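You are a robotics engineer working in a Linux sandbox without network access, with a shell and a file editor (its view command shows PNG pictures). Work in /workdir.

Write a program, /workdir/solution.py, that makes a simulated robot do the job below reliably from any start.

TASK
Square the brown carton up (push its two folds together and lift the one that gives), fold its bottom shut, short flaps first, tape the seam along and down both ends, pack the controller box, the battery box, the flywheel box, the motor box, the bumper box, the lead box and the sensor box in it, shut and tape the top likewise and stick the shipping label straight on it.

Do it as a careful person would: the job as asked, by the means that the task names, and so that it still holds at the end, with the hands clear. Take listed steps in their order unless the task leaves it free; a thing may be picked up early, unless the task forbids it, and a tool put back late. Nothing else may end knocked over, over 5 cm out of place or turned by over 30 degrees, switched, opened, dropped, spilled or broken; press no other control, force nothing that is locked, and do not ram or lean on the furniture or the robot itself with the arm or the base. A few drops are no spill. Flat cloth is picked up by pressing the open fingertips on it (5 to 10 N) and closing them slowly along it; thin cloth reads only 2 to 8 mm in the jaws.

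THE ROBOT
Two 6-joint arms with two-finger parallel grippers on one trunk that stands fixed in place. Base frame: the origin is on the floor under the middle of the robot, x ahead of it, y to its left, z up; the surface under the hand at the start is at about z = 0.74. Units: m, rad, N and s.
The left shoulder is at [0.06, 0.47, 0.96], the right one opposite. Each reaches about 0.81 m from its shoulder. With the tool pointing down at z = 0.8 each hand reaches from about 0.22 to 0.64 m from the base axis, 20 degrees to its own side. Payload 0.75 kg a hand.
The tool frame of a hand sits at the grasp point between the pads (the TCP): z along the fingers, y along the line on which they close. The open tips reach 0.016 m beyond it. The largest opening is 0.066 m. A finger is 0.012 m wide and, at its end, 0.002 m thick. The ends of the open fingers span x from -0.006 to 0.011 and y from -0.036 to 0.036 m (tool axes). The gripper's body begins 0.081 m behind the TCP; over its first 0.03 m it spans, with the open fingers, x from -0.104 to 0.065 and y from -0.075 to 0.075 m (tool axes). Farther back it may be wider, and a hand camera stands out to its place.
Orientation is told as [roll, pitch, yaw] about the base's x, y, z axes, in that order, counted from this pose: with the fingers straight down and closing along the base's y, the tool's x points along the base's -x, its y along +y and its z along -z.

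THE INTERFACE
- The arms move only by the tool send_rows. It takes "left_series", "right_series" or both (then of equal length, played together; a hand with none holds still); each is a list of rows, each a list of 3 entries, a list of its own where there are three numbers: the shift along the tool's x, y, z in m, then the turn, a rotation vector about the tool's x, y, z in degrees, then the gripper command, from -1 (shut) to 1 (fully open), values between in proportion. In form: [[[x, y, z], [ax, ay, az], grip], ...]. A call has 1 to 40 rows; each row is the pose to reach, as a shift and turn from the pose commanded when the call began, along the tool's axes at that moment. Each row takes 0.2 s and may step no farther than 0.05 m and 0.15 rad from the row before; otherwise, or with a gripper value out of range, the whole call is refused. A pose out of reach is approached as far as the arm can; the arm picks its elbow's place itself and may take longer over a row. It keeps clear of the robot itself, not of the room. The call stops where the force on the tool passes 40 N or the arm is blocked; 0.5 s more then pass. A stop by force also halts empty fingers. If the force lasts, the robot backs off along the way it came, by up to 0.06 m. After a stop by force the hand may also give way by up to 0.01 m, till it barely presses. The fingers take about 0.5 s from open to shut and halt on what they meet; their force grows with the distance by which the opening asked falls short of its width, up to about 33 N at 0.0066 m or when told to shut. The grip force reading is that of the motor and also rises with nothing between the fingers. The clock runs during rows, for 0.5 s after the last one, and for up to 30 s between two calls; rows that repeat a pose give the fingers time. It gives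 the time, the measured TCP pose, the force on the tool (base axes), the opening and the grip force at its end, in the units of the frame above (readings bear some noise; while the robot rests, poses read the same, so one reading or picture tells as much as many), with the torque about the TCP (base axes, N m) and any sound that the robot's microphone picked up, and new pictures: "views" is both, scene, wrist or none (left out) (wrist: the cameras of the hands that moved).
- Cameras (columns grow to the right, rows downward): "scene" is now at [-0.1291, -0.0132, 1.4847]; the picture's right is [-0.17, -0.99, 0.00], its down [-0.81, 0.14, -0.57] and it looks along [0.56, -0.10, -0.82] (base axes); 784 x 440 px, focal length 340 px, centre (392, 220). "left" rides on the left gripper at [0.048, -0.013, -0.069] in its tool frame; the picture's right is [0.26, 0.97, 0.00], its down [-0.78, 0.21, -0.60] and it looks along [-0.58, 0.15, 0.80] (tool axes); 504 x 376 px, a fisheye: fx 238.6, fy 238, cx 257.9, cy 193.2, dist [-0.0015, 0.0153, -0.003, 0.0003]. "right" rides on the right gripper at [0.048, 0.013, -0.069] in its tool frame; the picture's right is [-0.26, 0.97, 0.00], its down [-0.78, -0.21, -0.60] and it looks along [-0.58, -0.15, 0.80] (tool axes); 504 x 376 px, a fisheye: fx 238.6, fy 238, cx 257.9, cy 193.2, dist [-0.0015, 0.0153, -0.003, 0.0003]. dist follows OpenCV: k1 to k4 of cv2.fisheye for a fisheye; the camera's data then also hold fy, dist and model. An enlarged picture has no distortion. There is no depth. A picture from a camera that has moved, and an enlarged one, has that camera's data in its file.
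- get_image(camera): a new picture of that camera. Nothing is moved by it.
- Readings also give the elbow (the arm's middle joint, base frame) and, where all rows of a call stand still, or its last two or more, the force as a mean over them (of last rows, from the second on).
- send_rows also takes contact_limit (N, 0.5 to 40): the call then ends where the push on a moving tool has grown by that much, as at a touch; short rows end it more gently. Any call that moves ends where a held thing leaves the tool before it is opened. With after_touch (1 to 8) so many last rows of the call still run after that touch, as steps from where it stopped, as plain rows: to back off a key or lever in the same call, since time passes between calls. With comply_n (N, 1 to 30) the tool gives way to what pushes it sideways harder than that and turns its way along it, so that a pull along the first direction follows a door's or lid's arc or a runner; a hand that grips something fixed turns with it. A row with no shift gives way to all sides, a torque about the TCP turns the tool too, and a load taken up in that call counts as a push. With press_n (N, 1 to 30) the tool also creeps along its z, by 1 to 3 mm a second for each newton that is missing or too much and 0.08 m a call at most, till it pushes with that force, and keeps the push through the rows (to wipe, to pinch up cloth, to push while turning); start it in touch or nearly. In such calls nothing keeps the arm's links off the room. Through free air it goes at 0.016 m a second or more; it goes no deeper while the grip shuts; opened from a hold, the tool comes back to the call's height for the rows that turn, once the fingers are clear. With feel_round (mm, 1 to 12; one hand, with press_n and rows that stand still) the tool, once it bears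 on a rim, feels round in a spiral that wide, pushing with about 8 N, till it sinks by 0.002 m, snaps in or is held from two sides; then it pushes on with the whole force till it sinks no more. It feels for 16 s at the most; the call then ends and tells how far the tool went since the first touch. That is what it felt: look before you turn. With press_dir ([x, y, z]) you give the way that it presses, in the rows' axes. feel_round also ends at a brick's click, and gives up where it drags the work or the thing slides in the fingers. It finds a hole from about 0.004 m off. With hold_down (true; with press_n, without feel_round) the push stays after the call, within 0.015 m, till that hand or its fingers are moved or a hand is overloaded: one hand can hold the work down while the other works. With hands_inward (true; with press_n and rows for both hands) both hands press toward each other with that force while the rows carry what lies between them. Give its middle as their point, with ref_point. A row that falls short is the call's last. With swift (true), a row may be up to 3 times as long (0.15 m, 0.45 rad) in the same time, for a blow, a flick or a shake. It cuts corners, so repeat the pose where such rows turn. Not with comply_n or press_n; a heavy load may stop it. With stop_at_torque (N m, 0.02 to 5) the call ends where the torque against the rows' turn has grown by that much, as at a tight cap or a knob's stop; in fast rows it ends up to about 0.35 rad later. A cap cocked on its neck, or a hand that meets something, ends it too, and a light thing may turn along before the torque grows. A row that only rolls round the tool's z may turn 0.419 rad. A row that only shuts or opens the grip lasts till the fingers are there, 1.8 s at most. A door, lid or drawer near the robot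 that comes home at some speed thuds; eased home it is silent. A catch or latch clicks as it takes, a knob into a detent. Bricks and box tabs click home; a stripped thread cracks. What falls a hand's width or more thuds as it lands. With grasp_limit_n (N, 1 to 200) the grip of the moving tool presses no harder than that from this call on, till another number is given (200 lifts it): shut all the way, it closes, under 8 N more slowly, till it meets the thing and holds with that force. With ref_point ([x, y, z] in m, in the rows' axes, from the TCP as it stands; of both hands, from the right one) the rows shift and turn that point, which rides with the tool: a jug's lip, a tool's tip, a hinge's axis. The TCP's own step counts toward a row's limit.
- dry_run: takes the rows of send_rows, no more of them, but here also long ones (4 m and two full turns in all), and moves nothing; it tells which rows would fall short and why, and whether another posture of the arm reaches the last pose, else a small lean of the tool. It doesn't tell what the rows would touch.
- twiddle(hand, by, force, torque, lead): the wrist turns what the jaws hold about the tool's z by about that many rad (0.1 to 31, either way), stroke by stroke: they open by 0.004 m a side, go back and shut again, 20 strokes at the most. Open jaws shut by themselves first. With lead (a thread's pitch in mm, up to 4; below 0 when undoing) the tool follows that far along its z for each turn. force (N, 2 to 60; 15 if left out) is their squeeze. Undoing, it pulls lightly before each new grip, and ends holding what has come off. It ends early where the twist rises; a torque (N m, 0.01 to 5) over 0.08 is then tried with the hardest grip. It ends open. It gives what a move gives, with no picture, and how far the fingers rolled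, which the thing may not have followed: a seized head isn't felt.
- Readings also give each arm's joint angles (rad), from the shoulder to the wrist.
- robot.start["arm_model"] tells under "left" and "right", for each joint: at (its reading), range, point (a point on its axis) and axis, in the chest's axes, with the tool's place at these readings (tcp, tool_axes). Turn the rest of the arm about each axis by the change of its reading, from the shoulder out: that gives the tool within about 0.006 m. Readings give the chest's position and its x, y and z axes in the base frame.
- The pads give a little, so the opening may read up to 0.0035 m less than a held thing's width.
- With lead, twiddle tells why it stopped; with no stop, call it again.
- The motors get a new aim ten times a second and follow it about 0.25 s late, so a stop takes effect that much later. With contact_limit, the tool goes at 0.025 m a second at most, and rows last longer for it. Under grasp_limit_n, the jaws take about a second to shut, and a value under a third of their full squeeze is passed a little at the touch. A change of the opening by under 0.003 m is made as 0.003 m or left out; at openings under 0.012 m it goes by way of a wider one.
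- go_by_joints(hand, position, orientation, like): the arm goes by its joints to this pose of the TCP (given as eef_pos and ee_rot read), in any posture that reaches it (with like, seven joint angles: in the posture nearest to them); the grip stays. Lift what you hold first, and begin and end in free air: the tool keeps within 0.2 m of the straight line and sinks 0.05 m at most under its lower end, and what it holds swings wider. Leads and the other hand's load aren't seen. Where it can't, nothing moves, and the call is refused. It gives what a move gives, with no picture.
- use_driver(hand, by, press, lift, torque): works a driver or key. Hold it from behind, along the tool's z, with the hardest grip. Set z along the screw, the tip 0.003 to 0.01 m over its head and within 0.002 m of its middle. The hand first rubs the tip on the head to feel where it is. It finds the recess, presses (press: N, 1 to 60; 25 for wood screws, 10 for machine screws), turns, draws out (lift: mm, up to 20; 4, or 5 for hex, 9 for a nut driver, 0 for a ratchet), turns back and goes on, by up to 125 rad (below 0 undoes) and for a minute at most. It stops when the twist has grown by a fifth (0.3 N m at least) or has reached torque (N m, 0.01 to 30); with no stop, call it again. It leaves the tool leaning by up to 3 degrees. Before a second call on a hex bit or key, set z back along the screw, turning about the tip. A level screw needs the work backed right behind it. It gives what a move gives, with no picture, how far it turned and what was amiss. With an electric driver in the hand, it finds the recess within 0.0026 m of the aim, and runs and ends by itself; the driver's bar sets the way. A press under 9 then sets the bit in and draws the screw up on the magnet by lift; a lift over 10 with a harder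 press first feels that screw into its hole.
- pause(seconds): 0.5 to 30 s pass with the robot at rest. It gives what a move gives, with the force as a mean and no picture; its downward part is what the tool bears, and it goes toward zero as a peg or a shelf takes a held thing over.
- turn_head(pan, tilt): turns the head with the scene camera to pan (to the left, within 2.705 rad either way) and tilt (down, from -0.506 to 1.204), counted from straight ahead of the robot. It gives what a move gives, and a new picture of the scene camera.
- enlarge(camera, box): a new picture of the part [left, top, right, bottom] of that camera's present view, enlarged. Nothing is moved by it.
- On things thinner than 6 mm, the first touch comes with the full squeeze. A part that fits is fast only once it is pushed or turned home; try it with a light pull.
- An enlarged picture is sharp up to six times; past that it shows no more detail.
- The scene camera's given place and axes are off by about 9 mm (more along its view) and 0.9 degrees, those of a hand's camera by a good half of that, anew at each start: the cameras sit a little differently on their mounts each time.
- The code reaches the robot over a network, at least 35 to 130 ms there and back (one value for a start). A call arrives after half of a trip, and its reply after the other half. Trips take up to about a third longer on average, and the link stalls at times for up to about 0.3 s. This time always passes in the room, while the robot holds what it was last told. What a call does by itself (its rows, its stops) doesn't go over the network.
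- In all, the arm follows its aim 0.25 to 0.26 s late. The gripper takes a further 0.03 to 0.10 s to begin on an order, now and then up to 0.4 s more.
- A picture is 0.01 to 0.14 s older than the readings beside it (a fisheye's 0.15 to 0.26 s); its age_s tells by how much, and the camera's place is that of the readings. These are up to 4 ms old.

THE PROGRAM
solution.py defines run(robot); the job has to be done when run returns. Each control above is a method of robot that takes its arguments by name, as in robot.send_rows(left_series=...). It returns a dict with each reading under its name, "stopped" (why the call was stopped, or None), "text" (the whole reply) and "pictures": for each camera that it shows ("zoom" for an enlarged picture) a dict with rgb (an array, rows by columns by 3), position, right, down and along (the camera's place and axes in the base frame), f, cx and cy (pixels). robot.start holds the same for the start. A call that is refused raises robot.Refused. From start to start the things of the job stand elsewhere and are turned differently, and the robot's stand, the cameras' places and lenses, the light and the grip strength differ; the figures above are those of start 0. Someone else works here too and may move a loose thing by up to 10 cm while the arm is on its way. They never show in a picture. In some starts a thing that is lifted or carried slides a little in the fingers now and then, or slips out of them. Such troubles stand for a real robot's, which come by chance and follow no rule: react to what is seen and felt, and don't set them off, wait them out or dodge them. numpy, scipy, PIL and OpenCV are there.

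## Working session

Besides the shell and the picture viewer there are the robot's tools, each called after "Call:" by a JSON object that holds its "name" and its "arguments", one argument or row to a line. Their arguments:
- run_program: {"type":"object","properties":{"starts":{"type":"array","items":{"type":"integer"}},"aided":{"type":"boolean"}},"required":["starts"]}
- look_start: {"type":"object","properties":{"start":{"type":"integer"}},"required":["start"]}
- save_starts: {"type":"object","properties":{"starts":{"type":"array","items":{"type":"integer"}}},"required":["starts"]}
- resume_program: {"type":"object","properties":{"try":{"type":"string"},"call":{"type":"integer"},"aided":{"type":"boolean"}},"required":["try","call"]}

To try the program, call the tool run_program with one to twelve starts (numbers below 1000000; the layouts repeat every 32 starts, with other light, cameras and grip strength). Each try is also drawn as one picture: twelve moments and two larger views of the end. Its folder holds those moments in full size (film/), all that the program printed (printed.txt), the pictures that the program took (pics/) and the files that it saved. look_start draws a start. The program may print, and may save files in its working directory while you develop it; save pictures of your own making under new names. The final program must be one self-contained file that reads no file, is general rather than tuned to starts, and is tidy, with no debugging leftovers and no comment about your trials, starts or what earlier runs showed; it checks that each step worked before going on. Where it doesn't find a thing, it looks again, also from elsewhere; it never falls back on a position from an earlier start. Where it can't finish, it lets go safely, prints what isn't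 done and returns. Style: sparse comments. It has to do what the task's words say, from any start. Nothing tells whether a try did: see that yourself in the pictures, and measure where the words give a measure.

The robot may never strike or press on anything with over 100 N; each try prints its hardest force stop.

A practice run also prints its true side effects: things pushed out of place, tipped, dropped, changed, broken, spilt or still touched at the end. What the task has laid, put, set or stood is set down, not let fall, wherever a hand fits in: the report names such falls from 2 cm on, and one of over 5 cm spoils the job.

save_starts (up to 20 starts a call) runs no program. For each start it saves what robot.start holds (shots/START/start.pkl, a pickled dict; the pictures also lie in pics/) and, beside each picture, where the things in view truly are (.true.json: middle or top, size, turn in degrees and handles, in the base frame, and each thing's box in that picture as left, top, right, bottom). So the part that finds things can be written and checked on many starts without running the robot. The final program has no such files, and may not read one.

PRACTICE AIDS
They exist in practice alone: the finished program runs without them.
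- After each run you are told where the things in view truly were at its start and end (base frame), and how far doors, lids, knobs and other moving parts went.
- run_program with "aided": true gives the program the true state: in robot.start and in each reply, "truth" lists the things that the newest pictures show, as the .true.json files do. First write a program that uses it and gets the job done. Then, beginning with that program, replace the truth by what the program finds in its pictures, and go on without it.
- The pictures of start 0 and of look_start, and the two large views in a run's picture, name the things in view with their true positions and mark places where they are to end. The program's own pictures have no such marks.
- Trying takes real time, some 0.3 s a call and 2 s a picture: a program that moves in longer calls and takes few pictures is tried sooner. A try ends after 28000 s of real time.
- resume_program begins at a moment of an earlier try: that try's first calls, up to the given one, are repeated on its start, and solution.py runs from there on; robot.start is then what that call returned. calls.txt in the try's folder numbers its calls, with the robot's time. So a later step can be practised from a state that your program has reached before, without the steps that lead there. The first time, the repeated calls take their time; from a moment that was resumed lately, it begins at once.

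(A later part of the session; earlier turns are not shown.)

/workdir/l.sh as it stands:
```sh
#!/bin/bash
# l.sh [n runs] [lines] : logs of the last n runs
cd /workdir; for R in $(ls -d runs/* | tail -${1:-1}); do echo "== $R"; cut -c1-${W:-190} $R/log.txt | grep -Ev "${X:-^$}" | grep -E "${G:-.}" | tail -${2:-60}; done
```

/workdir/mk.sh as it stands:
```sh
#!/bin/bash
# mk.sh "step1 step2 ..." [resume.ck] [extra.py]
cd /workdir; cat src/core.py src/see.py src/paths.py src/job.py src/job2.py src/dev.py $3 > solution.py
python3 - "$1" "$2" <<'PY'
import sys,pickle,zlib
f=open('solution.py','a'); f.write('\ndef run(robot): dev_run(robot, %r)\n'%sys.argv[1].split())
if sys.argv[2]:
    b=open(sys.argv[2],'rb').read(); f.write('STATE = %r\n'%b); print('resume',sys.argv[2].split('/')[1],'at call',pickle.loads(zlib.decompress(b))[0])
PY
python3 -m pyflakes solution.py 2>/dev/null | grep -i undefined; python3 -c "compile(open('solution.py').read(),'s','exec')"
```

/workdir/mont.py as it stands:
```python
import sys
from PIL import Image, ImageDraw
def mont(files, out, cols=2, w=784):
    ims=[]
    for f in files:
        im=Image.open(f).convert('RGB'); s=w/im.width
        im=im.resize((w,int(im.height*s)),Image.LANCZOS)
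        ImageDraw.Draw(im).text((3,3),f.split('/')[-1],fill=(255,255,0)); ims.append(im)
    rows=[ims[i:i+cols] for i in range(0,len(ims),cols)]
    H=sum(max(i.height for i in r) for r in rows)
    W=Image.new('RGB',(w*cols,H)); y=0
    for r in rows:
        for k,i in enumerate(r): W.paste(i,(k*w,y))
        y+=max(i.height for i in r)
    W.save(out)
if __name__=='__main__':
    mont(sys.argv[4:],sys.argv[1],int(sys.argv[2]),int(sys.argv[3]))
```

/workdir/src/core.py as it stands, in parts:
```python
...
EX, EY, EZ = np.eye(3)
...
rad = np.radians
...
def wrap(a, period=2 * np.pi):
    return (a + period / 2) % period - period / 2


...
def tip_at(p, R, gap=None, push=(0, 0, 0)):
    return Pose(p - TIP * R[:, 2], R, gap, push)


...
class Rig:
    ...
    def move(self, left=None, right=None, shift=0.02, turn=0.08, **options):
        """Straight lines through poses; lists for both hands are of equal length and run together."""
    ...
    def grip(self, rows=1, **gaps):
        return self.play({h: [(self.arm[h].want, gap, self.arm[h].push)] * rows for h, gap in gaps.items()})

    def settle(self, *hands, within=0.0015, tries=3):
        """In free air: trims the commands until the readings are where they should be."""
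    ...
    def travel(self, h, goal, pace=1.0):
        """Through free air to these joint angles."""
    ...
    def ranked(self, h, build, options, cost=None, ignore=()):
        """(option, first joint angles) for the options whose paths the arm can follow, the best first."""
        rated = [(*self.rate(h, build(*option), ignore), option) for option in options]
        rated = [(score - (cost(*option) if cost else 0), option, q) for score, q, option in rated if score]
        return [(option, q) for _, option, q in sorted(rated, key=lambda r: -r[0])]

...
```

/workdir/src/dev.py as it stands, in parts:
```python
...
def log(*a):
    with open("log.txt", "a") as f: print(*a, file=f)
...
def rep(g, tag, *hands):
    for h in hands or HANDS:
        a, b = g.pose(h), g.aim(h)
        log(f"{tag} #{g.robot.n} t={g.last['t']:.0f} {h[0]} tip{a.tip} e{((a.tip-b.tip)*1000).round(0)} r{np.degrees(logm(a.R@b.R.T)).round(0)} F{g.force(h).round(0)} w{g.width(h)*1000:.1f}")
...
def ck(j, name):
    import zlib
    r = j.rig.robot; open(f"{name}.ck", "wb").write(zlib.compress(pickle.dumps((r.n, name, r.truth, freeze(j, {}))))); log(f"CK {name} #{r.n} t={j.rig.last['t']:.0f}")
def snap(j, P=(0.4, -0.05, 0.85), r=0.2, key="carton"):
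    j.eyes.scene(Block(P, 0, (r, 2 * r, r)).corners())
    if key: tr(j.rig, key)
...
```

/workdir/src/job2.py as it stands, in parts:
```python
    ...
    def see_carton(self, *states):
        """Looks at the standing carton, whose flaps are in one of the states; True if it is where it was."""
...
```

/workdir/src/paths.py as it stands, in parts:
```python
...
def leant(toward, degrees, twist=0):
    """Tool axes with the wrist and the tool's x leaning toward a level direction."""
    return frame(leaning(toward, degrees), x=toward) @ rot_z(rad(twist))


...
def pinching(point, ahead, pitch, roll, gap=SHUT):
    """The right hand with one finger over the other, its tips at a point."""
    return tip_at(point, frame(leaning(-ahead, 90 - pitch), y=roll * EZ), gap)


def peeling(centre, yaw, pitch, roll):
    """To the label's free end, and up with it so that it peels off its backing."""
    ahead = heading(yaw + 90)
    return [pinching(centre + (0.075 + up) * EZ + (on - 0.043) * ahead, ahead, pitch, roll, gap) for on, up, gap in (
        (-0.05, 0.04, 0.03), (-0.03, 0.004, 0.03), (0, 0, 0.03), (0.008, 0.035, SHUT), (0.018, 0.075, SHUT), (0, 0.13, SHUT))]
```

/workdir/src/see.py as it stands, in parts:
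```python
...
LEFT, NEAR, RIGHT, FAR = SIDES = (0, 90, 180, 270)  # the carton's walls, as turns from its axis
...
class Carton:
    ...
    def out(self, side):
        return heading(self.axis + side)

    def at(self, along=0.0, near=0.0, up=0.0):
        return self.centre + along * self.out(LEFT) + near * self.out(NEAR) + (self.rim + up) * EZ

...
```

```bash
cd /workdir && W=200 ./l.sh 1 18; R=$(ls -d runs/*|tail -1);  python3 mont.py pics/m.png 3 520 $(ls $R/pics/*.png | tail -6)
```

```text
== runs/084_start0
[(22, 1), (15, 1), (30, -1), (30, 1), (22, -1), (38, -1), (38, 1)]
pinch #675 t=1438 r tip[ 0.648 -0.329  0.822] e[3. 1. 7.] r[-0. -1.  0.] F[-16.  -4.  14.] w0.1
pinch {'centre': [0.683, -0.33, 0.822], 'size': [0.076, 0.114, 0.0], 'yaw': -88.0, 'tilt': 0, 'foot_top_z': [0.815, 0.829]}
peel #677 t=1441 r tip[ 0.653 -0.332  0.848] e[ 0. -1. -2.] r[ 0.  0. -0.] F[-1. -0. -2.] w0.0
peel {'centre': [0.687, -0.332, 0.835], 'size': [0.076, 0.114, 0.0], 'yaw': -89.0, 'tilt': 21, 'foot_top_z': [0.815, 0.854]}
peel #679 t=1443 r tip[ 0.662 -0.33   0.889] e[-0.  0. -1.] r[-0.  0.  0.] F[-0.  0. -1.] w0.0
peel {'centre': [0.69, -0.331, 0.863], 'size': [0.076, 0.114, 0.0], 'yaw': -89.0, 'tilt': 37, 'foot_top_z': [0.832, 0.895]}
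peel #681 t=1446 r tip[ 0.644 -0.331  0.942] e[-0.  0. -3.] r[ 0.  1. -0.] F[ 3.  0. -2.] w0.0
peel {'centre': [0.671, -0.331, 0.916], 'size': [0.076, 0.114, 0.0], 'yaw': -89.0, 'tilt': 37, 'foot_top_z': [0.884, 0.948]}
CK probe #683 t=1447
DONE
```

View /workdir/pics/m.png

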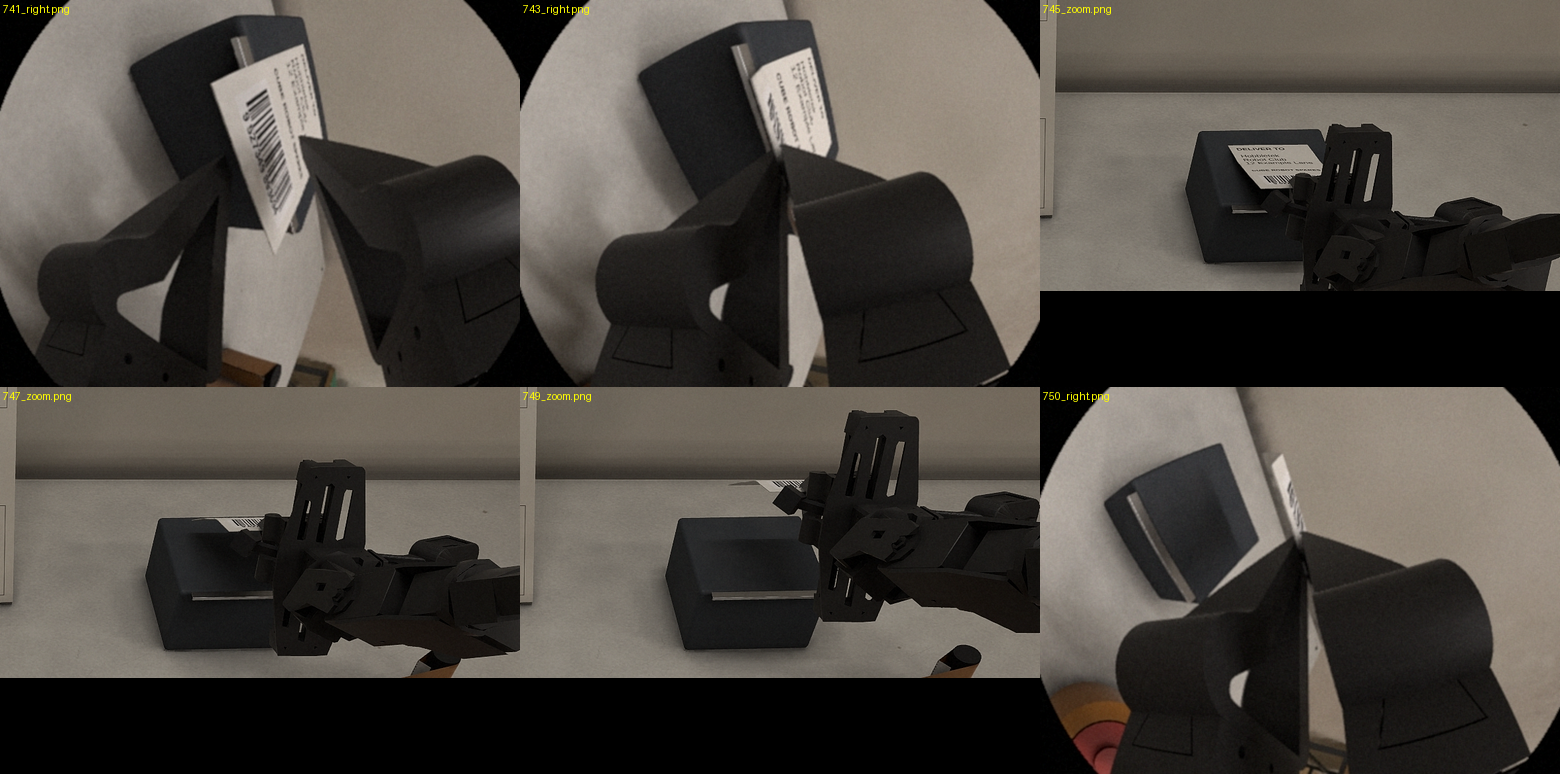

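```bash
cd /workdir && sed -i 's/(on - 0.043) \* ahead/(on - 0.045) * ahead/; s/(-0.05, 0.04, 0.03), (-0.03, 0.004, 0.03), (0, 0, 0.03)/(-0.05, 0.04, 0.03), (-0.03, 0.008, 0.03), (0, 0.005, 0.03)/' src/paths.py && cat >> src/paths.py <<'E'


LABEL_OFF = -0.043


def labelling(carton, pitch, roll):
    """The hanging label's end comes down first, and the hand lays the rest down round it; then away."""
    ahead = carton.out(LEFT)
    first = pitch + 13
    arc = [(0.057 - 0.1 * np.cos(rad(a)), 0.002 + 0.1 * np.sin(rad(a))) for a in (first, first - 10, first - 20, 10, 5)]
    way = [(arc[0][0], arc[0][1] + 0.05), (arc[0][0], arc[0][1] + 0.015), *arc]
    return ([pinching(carton.at(along, LABEL_OFF, up), ahead, pitch, roll) for along, up in way],
            [pinching(carton.at(along, LABEL_OFF, up), ahead, pitch, roll, 0.012) for along, up in ((-0.045, 0.016), (-0.09, 0.02), (-0.12, 0.07))])


def dabbing(carton, along, up=0.0):
    return tip_at(carton.at(along, LABEL_OFF, 0.008 + up), leant(carton.out(-15), 45), 0.03)
E
cat > exp/p4.py <<'E'
def lab(j, tag):
    t = j.rig.robot.truth.get("shipping label"); c = j.carton
    d = np.array(t["centre"]) + (.005, .001, 0) - c.at()
    log(tag, "along %.0f w %.0f up %.0f" % tuple(1000 * d @ k for k in (c.out(LEFT), c.out(NEAR), EZ)), "yaw", round(wrap(t["yaw"] + 90 - c.axis, 180)), "tilt", t["tilt"], t["foot_top_z"], [k for k in t if k not in ("name", "centre", "size", "yaw", "tilt", "foot_top_z")])
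def look(j, tag): snap(j, j.carton.at(0, -.03, .02), .09, None); lab(j, tag)
def probe2(self):
    rig = self.rig
    self.see_carton()
    found = rig.ranked("right", lambda *how: sum(labelling(self.carton, *how), []), list(itertools.product((28, 32, 36), (1, -1))), lambda p, r: 0.01 * p, ("carton",))
    log([f[0] for f in found])
    how, q = [f for f in found if f[0][1] == self.how[1]][0]
    lay, away = labelling(self.carton, *how)
    rig.travel("right", q, pace=0.6); rig.move(right=lay[1]); rig.settle("right"); look(self, "hover")
    for p in lay[2:]:
        rig.move(right=p, shift=0.004); rep(rig, "lay", "right")
        if p in (lay[2], lay[4], lay[6]): look(self, "lay")
    ck(self, "laid")
    rig.move(right=away[0], shift=0.004); rig.grip(2, right=0.012); look(self, "open")
    rig.move(right=away[1], shift=0.004); look(self, "back")
    rig.move(right=away[2], shift=0.01); look(self, "gone")
E
./mk.sh "probe probe2" runs/084_start0/probe.ck exp/p4.py
```

```text
resume 084_start0 at call 683
```

Call:
{"name": "resume_program", "arguments": {
  "try": "084_start0",
  "call": 683,
  "aided": true
}}

```text
start 0: the program ran to its end; ended at 1484 s after 24 calls; force stops 0; side effects: sp label is still touched; picture: runs/085_start0/film.png
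truly, at the start (base frame, m): controller box middle [0.504, 0.351, 0.752], turned -90.0 degrees; brown carton inside top [0.357, -0.026, 0.828], turned -94.0 degrees; battery box middle [0.346, 0.275, 0.756], turned 169.0 degrees; flywheel box middle [0.573, -0.086, 0.75], turned 89.0 degrees; motor box middle [0.469, 0.225, 0.759], turned -131.0 degrees; bumper box middle [0.613, 0.326, 0.754], turned -10.0 degrees; lead box middle [0.589, -0.2, 0.753], turned 131.0 degrees; sensor box middle [0.63, 0.07, 0.751], turned 156.0 degrees; shipping label middle [0.682, -0.331, 0.815], turned -88.0 degrees; brown carton front bottom flap middle [0.308, -0.022, 0.742], turned to 0.0 degrees (shut 90.0, open 0.0); brown carton back bottom flap middle [0.295, -0.191, 0.752], turned to 0.0 degrees (shut 90.0, open 0.0); brown carton left bottom flap middle [0.315, 0.013, 0.749], turned to 0.0 degrees (shut 90.0, open 0.0); brown carton back wall middle [0.388, -0.199, 0.752], turned to 178.0 degrees (shut 90.0, open 0.0); brown carton left wall middle [0.404, 0.006, 0.749], turned to 2.0 degrees (shut 90.0, open 0.0); brown carton left top flap middle [0.494, -0.001, 0.749], turned to 0.0 degrees (shut 90.0, open 0.0); brown carton front top flap middle [0.495, -0.037, 0.742], turned to 0.0 degrees (shut 90.0, open 0.0)
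truly, at the end (base frame, m): brown carton middle [0.406, -0.115, 0.792], turned -46.0 degrees; shipping label middle [0.431, -0.226, 0.886], turned 60.0 degrees; brown carton right top flap middle [0.399, -0.235, 0.839], turned to 89.9 degrees (shut 90.0, open 0.0); brown carton right wall middle [0.429, -0.265, 0.792], turned to 88.0 degrees (shut 90.0, open 0.0); brown carton front top flap middle [0.375, -0.145, 0.843], turned to 90.2 degrees (shut 90.0, open 0.0); brown carton back top flap middle [0.316, -0.209, 0.843], turned to 90.0 degrees (shut 90.0, open 0.0); red tape gun middle [0.443, -0.393, 0.769], turned 40.0 degrees; brown carton back wall middle [0.284, -0.239, 0.792], turned to 92.0 degrees (shut 90.0, open 0.0); brown carton left top flap middle [0.292, -0.119, 0.839], turned to 89.9 degrees (shut 90.0, open 0.0); brown carton left wall middle [0.261, -0.089, 0.792], turned to 88.0 degrees (shut 90.0, open 0.0); label feeder middle [0.708, -0.33, 0.777], turned -88.0 degrees
truly, parts that move: brown carton front bottom flap turns from 90 (shut) to 0 (open) degrees: 0 at the start, 0 to 0 on the way, 0 at the end; brown carton back bottom flap turns from 90 (shut) to 0 (open) degrees: 0 at the start, 0 to 0 on the way, 0 at the end; brown carton left bottom flap turns from 90 (shut) to 0 (open) degrees: 0 at the start, 0 to 0 on the way, 0 at the end; brown carton back wall turns from 90 (shut) to 0 (open) degrees: 178 at the start, 92 to 178 on the way, 92 at the end; brown carton left wall turns from 90 (shut) to 0 (open) degrees: 2 at the start, 2 to 88 on the way, 88 at the end; brown carton left top flap turns from 90 (shut) to 0 (open) degrees: 0 at the start, 0 to 90 on the way, 89.9 at the end; brown carton front top flap turns from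 90 (shut) to 0 (open) degrees: 0 at the start, 0 to 90.3 on the way, 90.2 at the end; brown carton right top flap turns from 90 (shut) to 0 (open) degrees: 90 at the start, 89.9 to 90 on the way, 89.9 at the end
```

```bash
cd /workdir && W=200 ./l.sh 1 22; R=$(ls -d runs/*|tail -1);  python3 mont.py pics/m.png 3 520 $(ls $R/pics/*.png | tail -7 | sed 2d)
```

```text
== runs/085_start0
   carton [ 0.348 -0.174] 134 (90, 90, 90, 90) share 0.86 err [5. 1.] 0 tilt None bb90 bt90 bw92 fb90 ft90 lb90 lt90 lw88 rb90 rt90 rw88
[(28, 1), (28, -1), (32, 1), (32, -1), (36, 1), (36, -1)]
hover along 7 w -25 up 56 yaw 17 tilt 41 [0.861, 0.94] []
lay #693 t=1471 r tip[ 0.392 -0.156  0.913] e[1. 1. 1.] r[ 0. -0.  0.] F[1. 0. 2.] w0.0
lay along 7 w -26 up 42 yaw 17 tilt 41 [0.847, 0.926] []
lay #695 t=1473 r tip[ 0.4   -0.164  0.899] e[ 2. -0.  0.] r[-0. -0. -0.] F[-4. -2.  1.] w0.0
lay #696 t=1474 r tip[ 0.406 -0.17   0.883] e[ 2. -1.  0.] r[-0. -0.  0.] F[-5. -2.  1.] w0.0
lay along -5 w -27 up 26 yaw 17 tilt 25 [0.845, 0.897] []
lay #698 t=1476 r tip[ 0.409 -0.174  0.864] e[ 2. -0. -0.] r[-0.  0.  0.] F[-3. -1.  1.] w0.0
lay #699 t=1477 r tip[ 0.41  -0.174  0.857] e[ 2. -0.  1.] r[ 0. -0.  0.] F[-4. -1.  1.] w0.0
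lay along -7 w -27 up 12 yaw 17 tilt 9 [0.845, 0.87] []
CK laid #700 t=1477
open along -13 w -27 up 11 yaw 18 tilt 10 [0.845, 0.867] []
back along -58 w -27 up 13 yaw 18 tilt 12 [0.845, 0.871] []
gone along -99 w -27 up 41 yaw 16 tilt 41 [0.846, 0.925] []
CK probe2 #707 t=1484
DONE
```

View /workdir/pics/m.png

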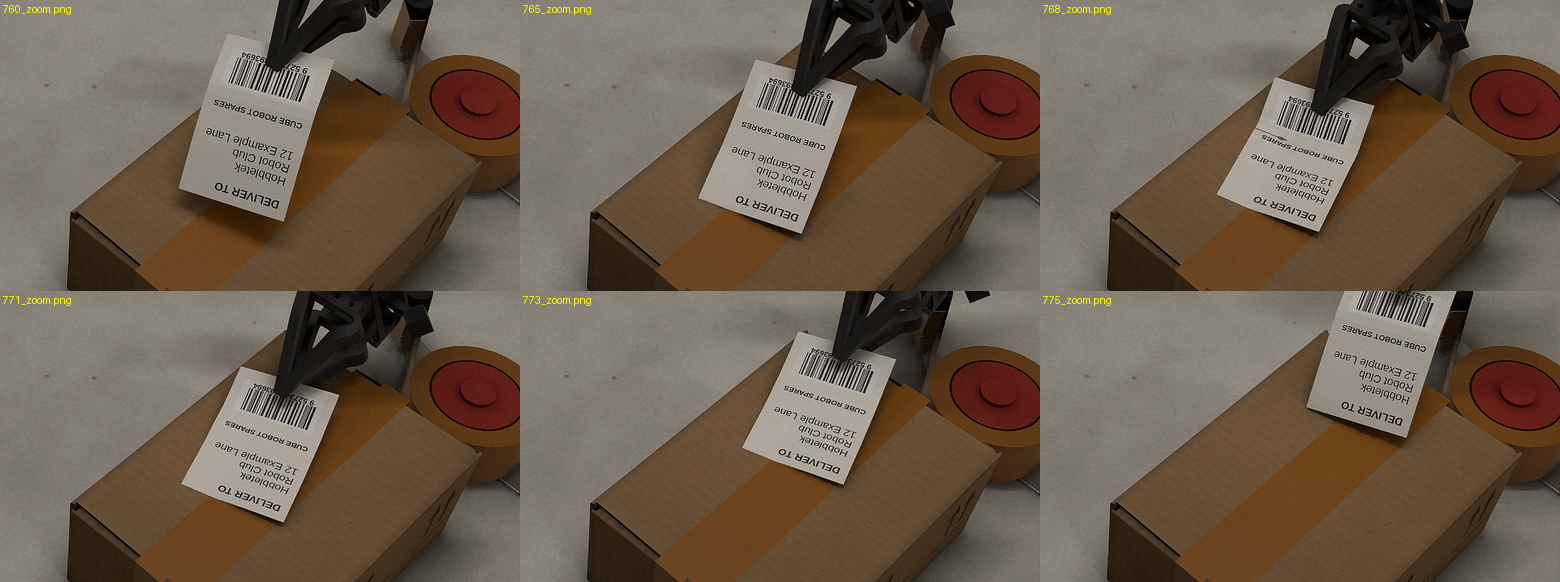

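```bash
cd /workdir && wc -l src/*.py && cat mk.sh l.sh && cat src/core.py
```

```text
   126 src/base0.py
   538 src/core.py
   119 src/dev.py
   276 src/job.py
   512 src/job2.py
   220 src/paths.py
   406 src/see.py
  2197 total
#!/bin/bash
# mk.sh "step1 step2 ..." [resume.ck] [extra.py]
cd /workdir; cat src/core.py src/see.py src/paths.py src/job.py src/job2.py src/dev.py $3 > solution.py
python3 - "$1" "$2" <<'PY'
import sys,pickle,zlib
f=open('solution.py','a'); f.write('\ndef run(robot): dev_run(robot, %r)\n'%sys.argv[1].split())
if sys.argv[2]:
    b=open(sys.argv[2],'rb').read(); f.write('STATE = %r\n'%b); print('resume',sys.argv[2].split('/')[1],'at call',pickle.loads(zlib.decompress(b))[0])
PY
python3 -m pyflakes solution.py 2>/dev/null | grep -i undefined; python3 -c "compile(open('solution.py').read(),'s','exec')"
#!/bin/bash
# l.sh [n runs] [lines] : logs of the last n runs
cd /workdir; for R in $(ls -d runs/* | tail -${1:-1}); do echo "== $R"; cut -c1-${W:-190} $R/log.txt | grep -Ev "${X:-^$}" | grep -E "${G:-.}" | tail -${2:-60}; done
"""Erects a flat carton, tapes its bottom, packs seven boxes in it, tapes its top and labels it."""
import functools
import itertools

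import cv2
import numpy as np
from scipy.ndimage import map_coordinates
from scipy.optimize import least_squares
from scipy.spatial.transform import Rotation

HANDS = ("left", "right")
SIDE = {"left": -1.0, "right": 1.0}
OTHER = {"left": "right", "right": "left"}
TABLE = 0.74
TIP = 0.016
OPEN, SHUT = 0.066, 0.0
EX, EY, EZ = np.eye(3)
DOWN = np.diag([-1.0, 1.0, -1.0])
LIMITS = np.array([[-3.054, 3.054], [-1.815, 1.2217], [0.035, 3.106],
                   [-3.054, 3.054], [-1.832, 2.199], [-3.054, 3.054]])
COMPLIANCE = np.array([0.005, 0.0055, 0.004, 0.008, 0.005, 0.03])
REST = np.array([-0.3, -0.36, 1.9, 0.0, 1.4, 0.0])
CORNERS = np.array(list(itertools.product((-1.0, 1.0), repeat=3)))
rad = np.radians


class Failed(Exception):
    pass


# ------------------------------------------------------------------ geometry

def vec(*a):
    return np.array(a, float)


def norm(v):
    return np.linalg.norm(v, axis=-1)


def unit(v):
    return v / norm(v)[..., None]


def wrap(a, period=2 * np.pi):
    return (a + period / 2) % period - period / 2


def heading(degrees):
    return vec(np.cos(rad(degrees)), np.sin(rad(degrees)), 0)


def expm(v):
    return cv2.Rodrigues(np.array(v, float))[0]


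def logm(R):
    return Rotation.from_matrix(R).as_rotvec()


def about(axis):
    K = np.cross(np.eye(3), axis)

    def turn(a):
        a = np.asarray(a)[..., None, None]
        return np.eye(3) + np.sin(a) * K + (1 - np.cos(a)) * (K @ K)
    return turn


rot_x, rot_y, rot_z = about(EX), about(EY), about(EZ)


def frame(z, x=None, y=None):
    """Axes with the given z and, as nearly as can be, the given x or y."""
    z = unit(z)
    x = np.cross(y, z) if x is None else x
    x = unit(x - z * (x @ z))
    return np.column_stack([x, np.cross(z, x), z])


def camera_axes(picture):
    return np.column_stack([picture["right"], picture["down"], picture["along"]])


def leaning(toward, degrees):
    """Finger direction of a hand whose wrist leans from the vertical toward a level direction."""
    return -EZ * np.cos(rad(degrees)) - toward * np.sin(rad(degrees))


class Pose:
    """A pose of the TCP, with the opening asked for and the force that the hand is to exert."""

    def __init__(self, p, R, gap=None, push=(0, 0, 0)):
        self.p, self.R, self.gap, self.push = p, R, gap, np.array(push, float)

    def moved(self, shift=0.0, gap=None, push=(0, 0, 0)):
        return Pose(self.p + shift, self.R, self.gap if gap is None else gap, push)

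    @property
    def tip(self):
        return self.p + TIP * self.R[:, 2]


def tip_at(p, R, gap=None, push=(0, 0, 0)):
    return Pose(p - TIP * R[:, 2], R, gap, push)


class Block:
    """An upright cuboid; yaw is in degrees."""

    def __init__(self, centre, yaw, size):
        self.centre, self.yaw, self.size = np.array(centre, float), yaw, np.array(size, float)
        self.R = rot_z(rad(yaw))

    @property
    def top(self):
        return self.centre[2] + self.size[2] / 2

    def corners(self):
        return self.centre + (CORNERS * self.size / 2) @ self.R.T

    def gap(self, other):
        """The clear width between two footprints, along the best of their sides' directions."""
        axes = np.hstack([self.R[:, :2], other.R[:, :2]])
        spans = sum(b.size[:2] / 2 @ np.abs(b.R[:, :2].T @ axes) for b in (self, other))
        return (np.abs((self.centre - other.centre) @ axes) - spans).max()

    def distance(self, points):
        d = np.abs((points - self.centre) @ self.R) - self.size / 2
        return norm(np.maximum(d, 0)) + np.minimum(d.max(-1), 0)


# ------------------------------------------------------------------ kinematics

def shoulder(h):
    return vec(0.06, -0.47 * SIDE[h], 0.96)


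def fk(h, q):
    """TCP, tool axes, elbow and wrist centre at the joint angles q (one set or many)."""
    q, s = np.moveaxis(q, -1, 0), SIDE[h]
    A = rot_z(s * q[0])
    elbow = shoulder(h) + A @ rot_y(q[1]) @ vec(0.06, 0, 0.3)
    B = A @ rot_y(q[1] + q[2])
    wrist = elbow + 0.3 * B[..., 2]
    R = B @ rot_z(s * q[3]) @ rot_y(q[4]) @ rot_z(s * q[5])
    return wrist + 0.1997 * R[..., 2], R, elbow, wrist


def ik(h, p, R):
    """Both wrist postures for one pose or many; NaN where the arm is too short."""
    s = SIDE[h]
    d = p - 0.1997 * R[..., 2] - shoulder(h)
    upper, fore, crank = np.hypot(0.06, 0.3), 0.3, np.arctan(0.2)
    c = (norm(d) ** 2 - upper ** 2 - fore ** 2) / (2 * upper * fore)
    bend, turn = np.arccos(np.where(np.abs(c) < 1, c, np.nan)), np.arctan2(d[..., 1], d[..., 0])
    lean = (np.arctan2(norm(d[..., :2]), d[..., 2]) - crank
            - np.arctan2(fore * np.sin(bend), upper + fore * np.cos(bend)))
    M = rot_y(-lean - bend - crank) @ rot_z(-turn) @ R
    a, b = np.arctan2(M[..., 1, 2], M[..., 0, 2]), np.arccos(np.clip(M[..., 2, 2], -1, 1))
    g = np.arctan2(M[..., 2, 1], -M[..., 2, 0])
    arm = (s * turn, lean, bend + crank)
    return np.array([np.stack([*arm, s * a, b, s * g], -1),
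                     np.stack([*arm, wrap(s * a + np.pi), -b, wrap(s * g + np.pi)], -1)])


def margin(q):
    return np.nan_to_num(np.minimum(q - LIMITS[:, 0], LIMITS[:, 1] - q).min(-1), nan=-9.0)


def jacobian(h, q):
    p, R, elbow, wrist = fk(h, q)
    s = SIDE[h]
    pitch = rot_z(s * q[0]) @ EY
    fore = unit(wrist - elbow)
    axes = np.array([s * EZ, pitch, pitch, s * fore, expm(fore * s * q[3]) @ pitch, s * R[:, 2]])
    points = np.array([shoulder(h), shoulder(h), elbow, wrist, wrist, wrist])
    return np.hstack([np.cross(axes, p - points), axes]).T


def hand_balls(gap):
    """Balls (x, y, z, radius) in the tool frame that cover the hand."""
    fingers = [(0.002, s * (gap / 2 + y), z, r) for y, z, r in
               ((-0.001, 0.009, 0.007), (0.001, -0.008, 0.011), (0.003, -0.028, 0.017), (0.006, -0.052, 0.023)) for s in (-1, 1)]
    rail = [(0, y, -0.09, 0.025) for y in np.linspace(-0.056, 0.056, 5)]
    cameras = [(-0.087, 0, -0.108, 0.034), (-0.05, 0, -0.11, 0.028), (0.055, 0, -0.079, 0.013)]
    return np.array(fingers + rail + cameras + [(0, 0, z, 0.036) for z in (-0.13, -0.165, -0.2)])


def steps_between(a, b, shift, turn):
    angle = np.arccos(np.clip((np.trace(a.R.T @ b.R) - 1) / 2, -1, 1))
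    return int(max(1, np.ceil(norm(a.p - b.p) / shift), np.ceil(angle / turn)))


def between(a, b, n):
    spin = logm(a.R.T @ b.R)
    gap = a.gap if b.gap is None else b.gap
    return [Pose(a.p + (b.p - a.p) * t, a.R @ expm(spin * t), gap if a.gap is None else a.gap + (gap - a.gap) * t,
                 a.push + (b.push - a.push) * t) for t in np.arange(1, n + 1) / n]


def densify(path, shift=0.03, turn=0.15):
    out = path[:1]
    for pose in path[1:]:
        out = out + between(out[-1], pose, steps_between(out[-1], pose, shift, turn))
    return out


class Arm:
    """One arm: its calibration, what it holds, and the model of its soft joints."""

    def __init__(self, name, q, picture):
        self.name = name
        p, R = fk(name, q)[:2]
        self.eye = (picture["position"] - p) @ R, R.T @ camera_axes(picture)
        self.offset, self.base, self.mount = np.zeros(6), np.zeros(3), np.zeros(6)
        self.gap = OPEN
        self.carry()
        self.lose(q)

    def carry(self, balls=(), weight=0.0, balance=(0, 0, 0), point=(0, 0, TIP)):
        """What the hand holds, and the point that pushes, in the tool frame."""
        self.load, self.weight = np.reshape(balls, (-1, 4)), weight
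        self.balance, self.point = np.array(balance, float), np.array(point, float)

    def lose(self, q):
        self.want, self.sent, self.eased = q.copy(), q.copy(), q.copy()
        self.way, self.trim, self.push = np.zeros(6), np.zeros(6), np.zeros(3)
        self.anchored = False

    def pose(self, q):
        p, R = fk(self.name, q + self.offset)[:2]
        return Pose(p + self.base, R, self.gap, self.push)

    def postures(self, path):
        return ik(self.name, np.array([a.p for a in path]) - self.base, np.array([a.R for a in path])) - self.offset

    def track(self, path, q):
        """Joint angles along the poses, going on from q."""
        out = []
        for pair in self.postures(path).swapaxes(0, 1):
            change = wrap(pair - q)
            q = q + change[np.argmin(np.abs(change).sum(1))]
            out.append(q)
        return np.array(out)

    def balls(self, Q, gap=None):
        p, R, elbow, wrist = fk(self.name, Q + self.offset)
        hand = np.vstack([hand_balls(self.gap if gap is None else gap), self.load])
        links = [elbow + (wrist - elbow) * t for t in (0.85, 0.65, 0.45, 0.25, 0.0)]
        centres = np.concatenate([p[:, None] + hand[:, :3] @ R.swapaxes(1, 2), np.stack(links, 1)], 1)
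        return centres + self.base, np.r_[hand[:, 3], [0.04] * 5]

    def command(self, q, push):
        self.want, self.push = q.copy(), push
        p, R, elbow, wrist = fk(self.name, q)
        lift = self.weight * EZ
        wrench = np.r_[push + lift, np.cross(R @ self.point, push) + np.cross(R @ self.balance, lift)]
        if wrench.any():
            q = q + COMPLIANCE * (wrench @ jacobian(self.name, q))
        self.way = np.clip(self.way + (q - self.eased) / 0.004, -1, 1)
        self.eased = q
        reach = (np.array([elbow, wrist, wrist + 0.08 * R[:, 2]]) - shoulder(self.name)) @ rot_z(SIDE[self.name] * q[0])[:, 0]
        torque = 9.81 * reach @ vec(0.93, 0.45, 0.8)
        friction = vec(0.0035, 0.004 + 0.002 * abs(torque), 0.009, 0.007, 0.0045, 0.005)
        sag = vec(0, 0.0033 * torque, 0.004, 0, 0.001, 0)
        return np.clip(q + friction * self.way - sag + self.trim, LIMITS[:, 0] + 0.004, LIMITS[:, 1] - 0.004)


# ------------------------------------------------------------------ motion

class Rig:
    """Moves the arms in calibrated coordinates, round the things that it knows of."""

    def __init__(self, robot):
        self.robot = robot
        self.last = robot.start
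        self.arm = {h: Arm(h, self.joints(h), robot.start["pictures"][h]) for h in HANDS}
        self.things = {"deck": Block((-0.31, 0, 0.42), 0, (1, 1.6, 0.835)), "mast": Block((-0.17, 0, 1.2), 0, (0.16, 0.2, 0.8))}
        self.heard = ""
        self.random = np.random.default_rng(0)

    def joints(self, h):
        return np.array(self.last[h + "_joint angles"], float)[[0, 1, 3, 4, 5, 6]]

    def pose(self, h):
        return self.arm[h].pose(self.joints(h))

    def aim(self, h):
        return self.arm[h].pose(self.arm[h].want)

    def lag(self, h):
        return self.aim(h).tip - self.pose(h).tip

    def width(self, h):
        return self.last[h + "_grip_width"]

    def force(self, h):
        return np.array(self.last[h + "_force"], float)

    def pause(self, seconds):
        self.last = self.robot.pause(seconds=seconds)

    def play(self, tracks, **options):
        """Sends each hand's list of (joint angles, opening, push) as rows; False if the robot stopped short."""
        rows = {h: [] for h in tracks}
        before = {h: self.arm[h].sent for h in tracks}
        for step in zip(*tracks.values()):
            after = {h: self.arm[h].command(q, push) for h, (q, _, push) in zip(tracks, step)}
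            n = max(self.rows_needed(h, before[h], after[h], 0.045, 0.135, 1) for h in tracks)
            for h, (_, gap, _) in zip(tracks, step):
                rows[h] += [(q, gap) for q in np.linspace(before[h], after[h], n + 1)[1:]]
            before = after
        for i in range(0, len(rows[next(iter(rows))]), 40):
            series = {}
            for h in tracks:
                arm, part = self.arm[h], rows[h][i:i + 40]
                p0, R0 = fk(h, arm.sent)[:2]
                p, R = fk(h, np.array([q for q, _ in part]))[:2]
                series[h + "_series"] = [[a.tolist(), b.tolist(), float(np.clip(2 * gap / OPEN - 1, -1, 1))] for a, b, (_, gap)
                                         in zip((p - p0) @ R0, np.degrees(logm(R0.T @ R)), part)]
                arm.sent, arm.gap = part[-1]
            self.last = self.robot.send_rows(**series, **options)
            self.heard += self.last["text"]
            astray = any(np.abs(self.joints(h) - self.arm[h].sent).max() > 0.7 for h in tracks)
            if self.last["stopped"] or astray or "out of reach" in self.last["text"]:
                for h in HANDS if self.last["stopped"] else tracks:
                    self.arm[h].lose(self.joints(h))
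                return False
        return True

    @staticmethod
    def rows_needed(h, qa, qb, shift, turn, samples=12):
        p, R = fk(h, np.linspace(qa, qb, samples + 1))[:2]
        angles = np.arccos(np.clip((np.einsum("nij,nij->n", R[1:], R[:-1]) - 1) / 2, -1, 1))
        return max(1, int(np.ceil(samples * max(norm(np.diff(p, axis=0)).max() / shift, angles.max() / turn))))

    def move(self, left=None, right=None, shift=0.02, turn=0.08, **options):
        """Straight lines through poses; lists for both hands are of equal length and run together."""
        paths = {h: w if isinstance(w, list) else [w] for h, w in zip(HANDS, (left, right)) if w is not None}
        dense = {h: [self.aim(h)] for h in paths}
        for leg in zip(*paths.values()):
            n = max(steps_between(dense[h][-1], to, shift, turn) for h, to in zip(paths, leg))
            for h, to in zip(paths, leg):
                dense[h] += between(dense[h][-1], to, n)
        tracks = {}
        for h, path in dense.items():
            Q = self.arm[h].track(path[1:], self.arm[h].want)
            if margin(Q).min() < -0.02:
                raise Failed(f"the {h} hand cannot reach {np.round(path[-1].p, 3)}")
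            tracks[h] = [(q, a.gap, a.push) for q, a in zip(Q, path[1:])]
        return self.play(tracks, **options)

    def grip(self, rows=1, **gaps):
        return self.play({h: [(self.arm[h].want, gap, self.arm[h].push)] * rows for h, gap in gaps.items()})

    def settle(self, *hands, within=0.0015, tries=3):
        """In free air: trims the commands until the readings are where they should be."""
        for _ in range(tries):
            off = [h for h in hands if norm(self.lag(h)) > within or norm(logm(self.pose(h).R.T @ self.aim(h).R)) > 0.015]
            if not off:
                return
            for h in off:
                arm = self.arm[h]
                error = arm.want - self.joints(h)
                back = (error * arm.way < 0) & (np.abs(error) > 0.002)
                arm.trim = np.clip(arm.trim + np.where(back, 0.0, error), -0.05, 0.05)
                arm.way = np.where(back, arm.way + np.sign(error) * 1.2, arm.way)
            self.grip(**{h: self.arm[h].gap for h in off})

    def bear(self, h, pose, reading):
        """Presses down at a pose, harder and harder, till the force reads that much."""
        for push in np.arange(4, reading + 1, 2.5):
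            if not self.move(**{h: pose.moved(push=-push * EZ)}, shift=0.004):
                return False
            if norm(self.force(h)) > reading:
                break
        return True

    def clearance(self, h, Q, ignore=(), gap=None):
        """Least distance of the arm and its load from the table, the things and the other arm, for each posture."""
        centres, radii = self.arm[h].balls(Q, gap)
        height = centres[..., 2] - TABLE + 0.015 * (np.arange(len(radii)) < 4)
        gaps = [height + ("table" in ignore)] + [b.distance(centres) for name, b in self.things.items() if name not in ignore]
        if OTHER[h] not in ignore:
            theirs, sizes = self.arm[OTHER[h]].balls(self.joints(OTHER[h])[None])
            gaps.append((norm(centres[:, :, None] - theirs[0]) - sizes).min(-1))
        column = shoulder(h) + (centres[:, -1] - shoulder(h)) * vec(-0.2, 0, 0.2, 0.4, 0.6)[:, None, None]
        own = (norm(centres[:, :-5] - column[:, :, None]) - radii[:-5]).min((0, 2)) - 0.07
        return np.minimum((np.min(gaps, 0) - radii).min(-1), own)

    def route(self, h, goal):
        start = self.arm[h].want
        ends = self.clearance(h, np.array([start, goal])) - 0.003

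        def free(a, b):
            Q = np.linspace(a, b, int(np.abs((b - a) * vec(25, 25, 20, 8, 10, 6)).max()) + 3)
            need = np.minimum(ends[0] + 0.02 * norm(Q - start), ends[1] + 0.02 * norm(Q - goal))
            return (self.clearance(h, Q) > np.minimum(need, 0.02)).all()

        if free(start, goal):
            return [goal]
        out, back = [], []
        for spread in (0.15, 0.3, 0.5, 0.8):
            mix = np.clip(self.random.uniform(-0.3, 1.3, (80, 1)), 0, 1)
            vias = start + (goal - start) * mix + self.random.normal(0, spread, (80, 6)) - spread * np.eye(6)[1]
            vias = vias[(margin(vias) > 0.1) & (self.clearance(h, vias) > 0.03)]
            for via in sorted(vias, key=lambda q: norm(q - start) + norm(q - goal))[:30]:
                reached, leads = free(start, via), free(via, goal)
                if reached and leads:
                    return [via, goal]
                out, back = out + [via] * int(reached), back + [via] * int(leads)
            for a, b in sorted(itertools.product(out, back), key=lambda ab: norm(ab[0] - ab[1]))[:20]:
                if free(a, b):
                    return [a, b, goal]
        raise Failed(f"no free way for the {h} arm")

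    def jump(self, h, q):
        """The robot's own joint move: it passes the straight wrist, and leaves the command exactly known."""
        arm = self.arm[h]
        sent = arm.command(q, np.zeros(3))
        p, R = fk(h, sent)[:2]
        try:
            self.last = self.robot.go_by_joints(hand=h, position=p.tolist(), like=np.insert(sent, 2, 0).tolist(),
                                                orientation=Rotation.from_matrix(R @ DOWN).as_euler("xyz").tolist())
        except self.robot.Refused:
            log("   jump", np.degrees(self.joints(h)).round(), np.degrees(q).round())  #D
            arm.lose(self.joints(h))
            return False
        if self.last["stopped"] or np.abs(self.joints(h) - sent).max() > 0.3:
            arm.lose(self.joints(h))
            return False
        arm.sent, arm.anchored = sent, True
        return True

    def swing(self, h, goal, pace):
        arm = self.arm[h]
        start = arm.want
        if start[4] * goal[4] < 0 or min(abs(start[4]), abs(goal[4])) < 0.2:
            n = self.rows_needed(h, start, goal, 0.25, 1.5)
            if all(self.jump(h, q) for q in np.linspace(start, goal, n + 1)[1:]):
                return True
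            if self.last["stopped"]:
                return False
            start, pace = arm.want, 0.5
        n = self.rows_needed(h, start, goal, 0.034 * pace, 0.1 * pace) + 2
        ease = [t - np.sin(2 * np.pi * t) / (4 * np.pi) for t in np.arange(1, n + 1) / n]
        return self.play({h: [(start + (goal - start) * t, arm.gap, np.zeros(3)) for t in ease]})

    def swivel(self, h, goal):
        """Turns the wrist over to other joint angles, while the arm keeps the pushing point on a straight line."""
        arm = self.arm[h]

        def point(q):
            p, R = fk(h, q + arm.offset)[:2]
            return p + R @ arm.point

        Q = np.linspace(arm.want, goal, 25)[1:]
        for q, target in zip(Q, np.linspace(point(arm.want), point(goal), 25)[1:]):
            q[:3] = least_squares(lambda x: point(np.r_[x, q[3:]]) - target, q[:3]).x
        log("swivel", (self.clearance(h, Q) * 1000).round()[::3])  #D
        return self.play({h: [(q, arm.gap, np.zeros(3)) for q in Q]})

    def travel(self, h, goal, pace=1.0):
        """Through free air to these joint angles."""
        arm = self.arm[h]
        for _ in range(4):
            arm.trim = np.zeros(6)
            if np.abs(goal - arm.want).max() < 1e-3 or all(self.swing(h, q, pace) for q in self.route(h, goal)):
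                if not arm.anchored:
                    self.jump(h, goal)
                return
        raise Failed(f"the {h} arm is held up on its way")

    def rate(self, h, path, ignore=(), wrists=(0, 1)):
        """How well the arm can follow a path (0: not at all), and the joint angles to begin it with."""
        arm, best = self.arm[h], (0.0, None)
        if not margin(arm.postures(path)).max(0).min() > 0.03:
            return best
        path = densify(path)
        gap = max(arm.gap if a.gap is None else a.gap for a in path)
        for q in arm.postures(path[:1])[wrists, 0]:
            Q = arm.track(path, q)
            joints = min(margin(Q).min() - 0.03, Q[:, 2].min() - 0.4, 0.3)
            wrist = min(np.abs(Q[:, 4]).min() - 0.1, 0.9 - np.abs(np.diff(Q, axis=0)).max(initial=0), 0.3)
            room = min(20 * self.clearance(h, Q, ignore, gap).min(), 0.3) if joints > 0 and wrist > 0 else 0
            if room > 0:
                score = 1 + np.sqrt(0.3 * vec(joints, wrist, room)).sum() - 0.005 * np.abs(q - arm.want).sum()
                best = max(best, (score, q), key=lambda b: b[0])
        return best

    def ranked(self, h, build, options, cost=None, ignore=()):
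        """(option, first joint angles) for the options whose paths the arm can follow, the best first."""
        rated = [(*self.rate(h, build(*option), ignore), option) for option in options]
        rated = [(score - (cost(*option) if cost else 0), option, q) for score, q, option in rated if score]
        return [(option, q) for _, option, q in sorted(rated, key=lambda r: -r[0])]

    def choose(self, h, build, options, cost=None, ignore=()):
        found = self.ranked(h, build, options, cost, ignore)
        if not found:
            raise Failed(f"the {h} hand finds no posture for its work")
        return found[0]

    def agree(self, build, shared, own=((),), cost=None, ignore=()):
        """For each hand, the arguments of its path and its first joint angles: one shared option, and one of its own."""
        best, plans = 0.0, None
        for common in shared:
            rated = {}
            for h in HANDS:
                tried = [(*self.rate(h, build(h, *common, *option), (*ignore, OTHER[h])), (*common, *option)) for option in own]
                tried = [(score - (cost(*option) if cost else 0), option, q) for score, q, option in tried if score]
                if not tried:
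                    break
                rated[h] = max(tried, key=lambda t: t[0])
            scores = [r[0] for r in rated.values()]
            if len(rated) == 2 and sum(scores) + min(scores) > best:
                best, plans = sum(scores) + min(scores), {h: r[1:] for h, r in rated.items()}
        if plans is None:
            raise Failed("the two hands find no posture for their work")
        log("agree", round(best / 3, 2), {h: p[0] for h, p in plans.items()})  #D
        return {h: p[0] for h, p in plans.items()}, {h: p[1] for h, p in plans.items()}

    def both(self, build, **options):
        return self.move(build("left"), build("right"), **options)

    def enter(self, goals, gap):
        self.grip(**{h: gap for h in goals})
        for h in sorted(goals, key=lambda h: -self.clearance(h, goals[h][None])[0]):
            self.travel(h, goals[h])

    def withdraw(self, *hands, by=0.06):
        """Lets go of any push, and draws the hands back along their fingers and a little up."""
        paths = {h: [self.aim(h).moved(k * (0.3 * EZ - self.aim(h).R[:, 2])) for k in (0.0, by)] for h in hands}
        self.move(**paths, shift=0.012)

    def rest(self, *hands):
        for h in hands:
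            self.travel(h, REST)
```

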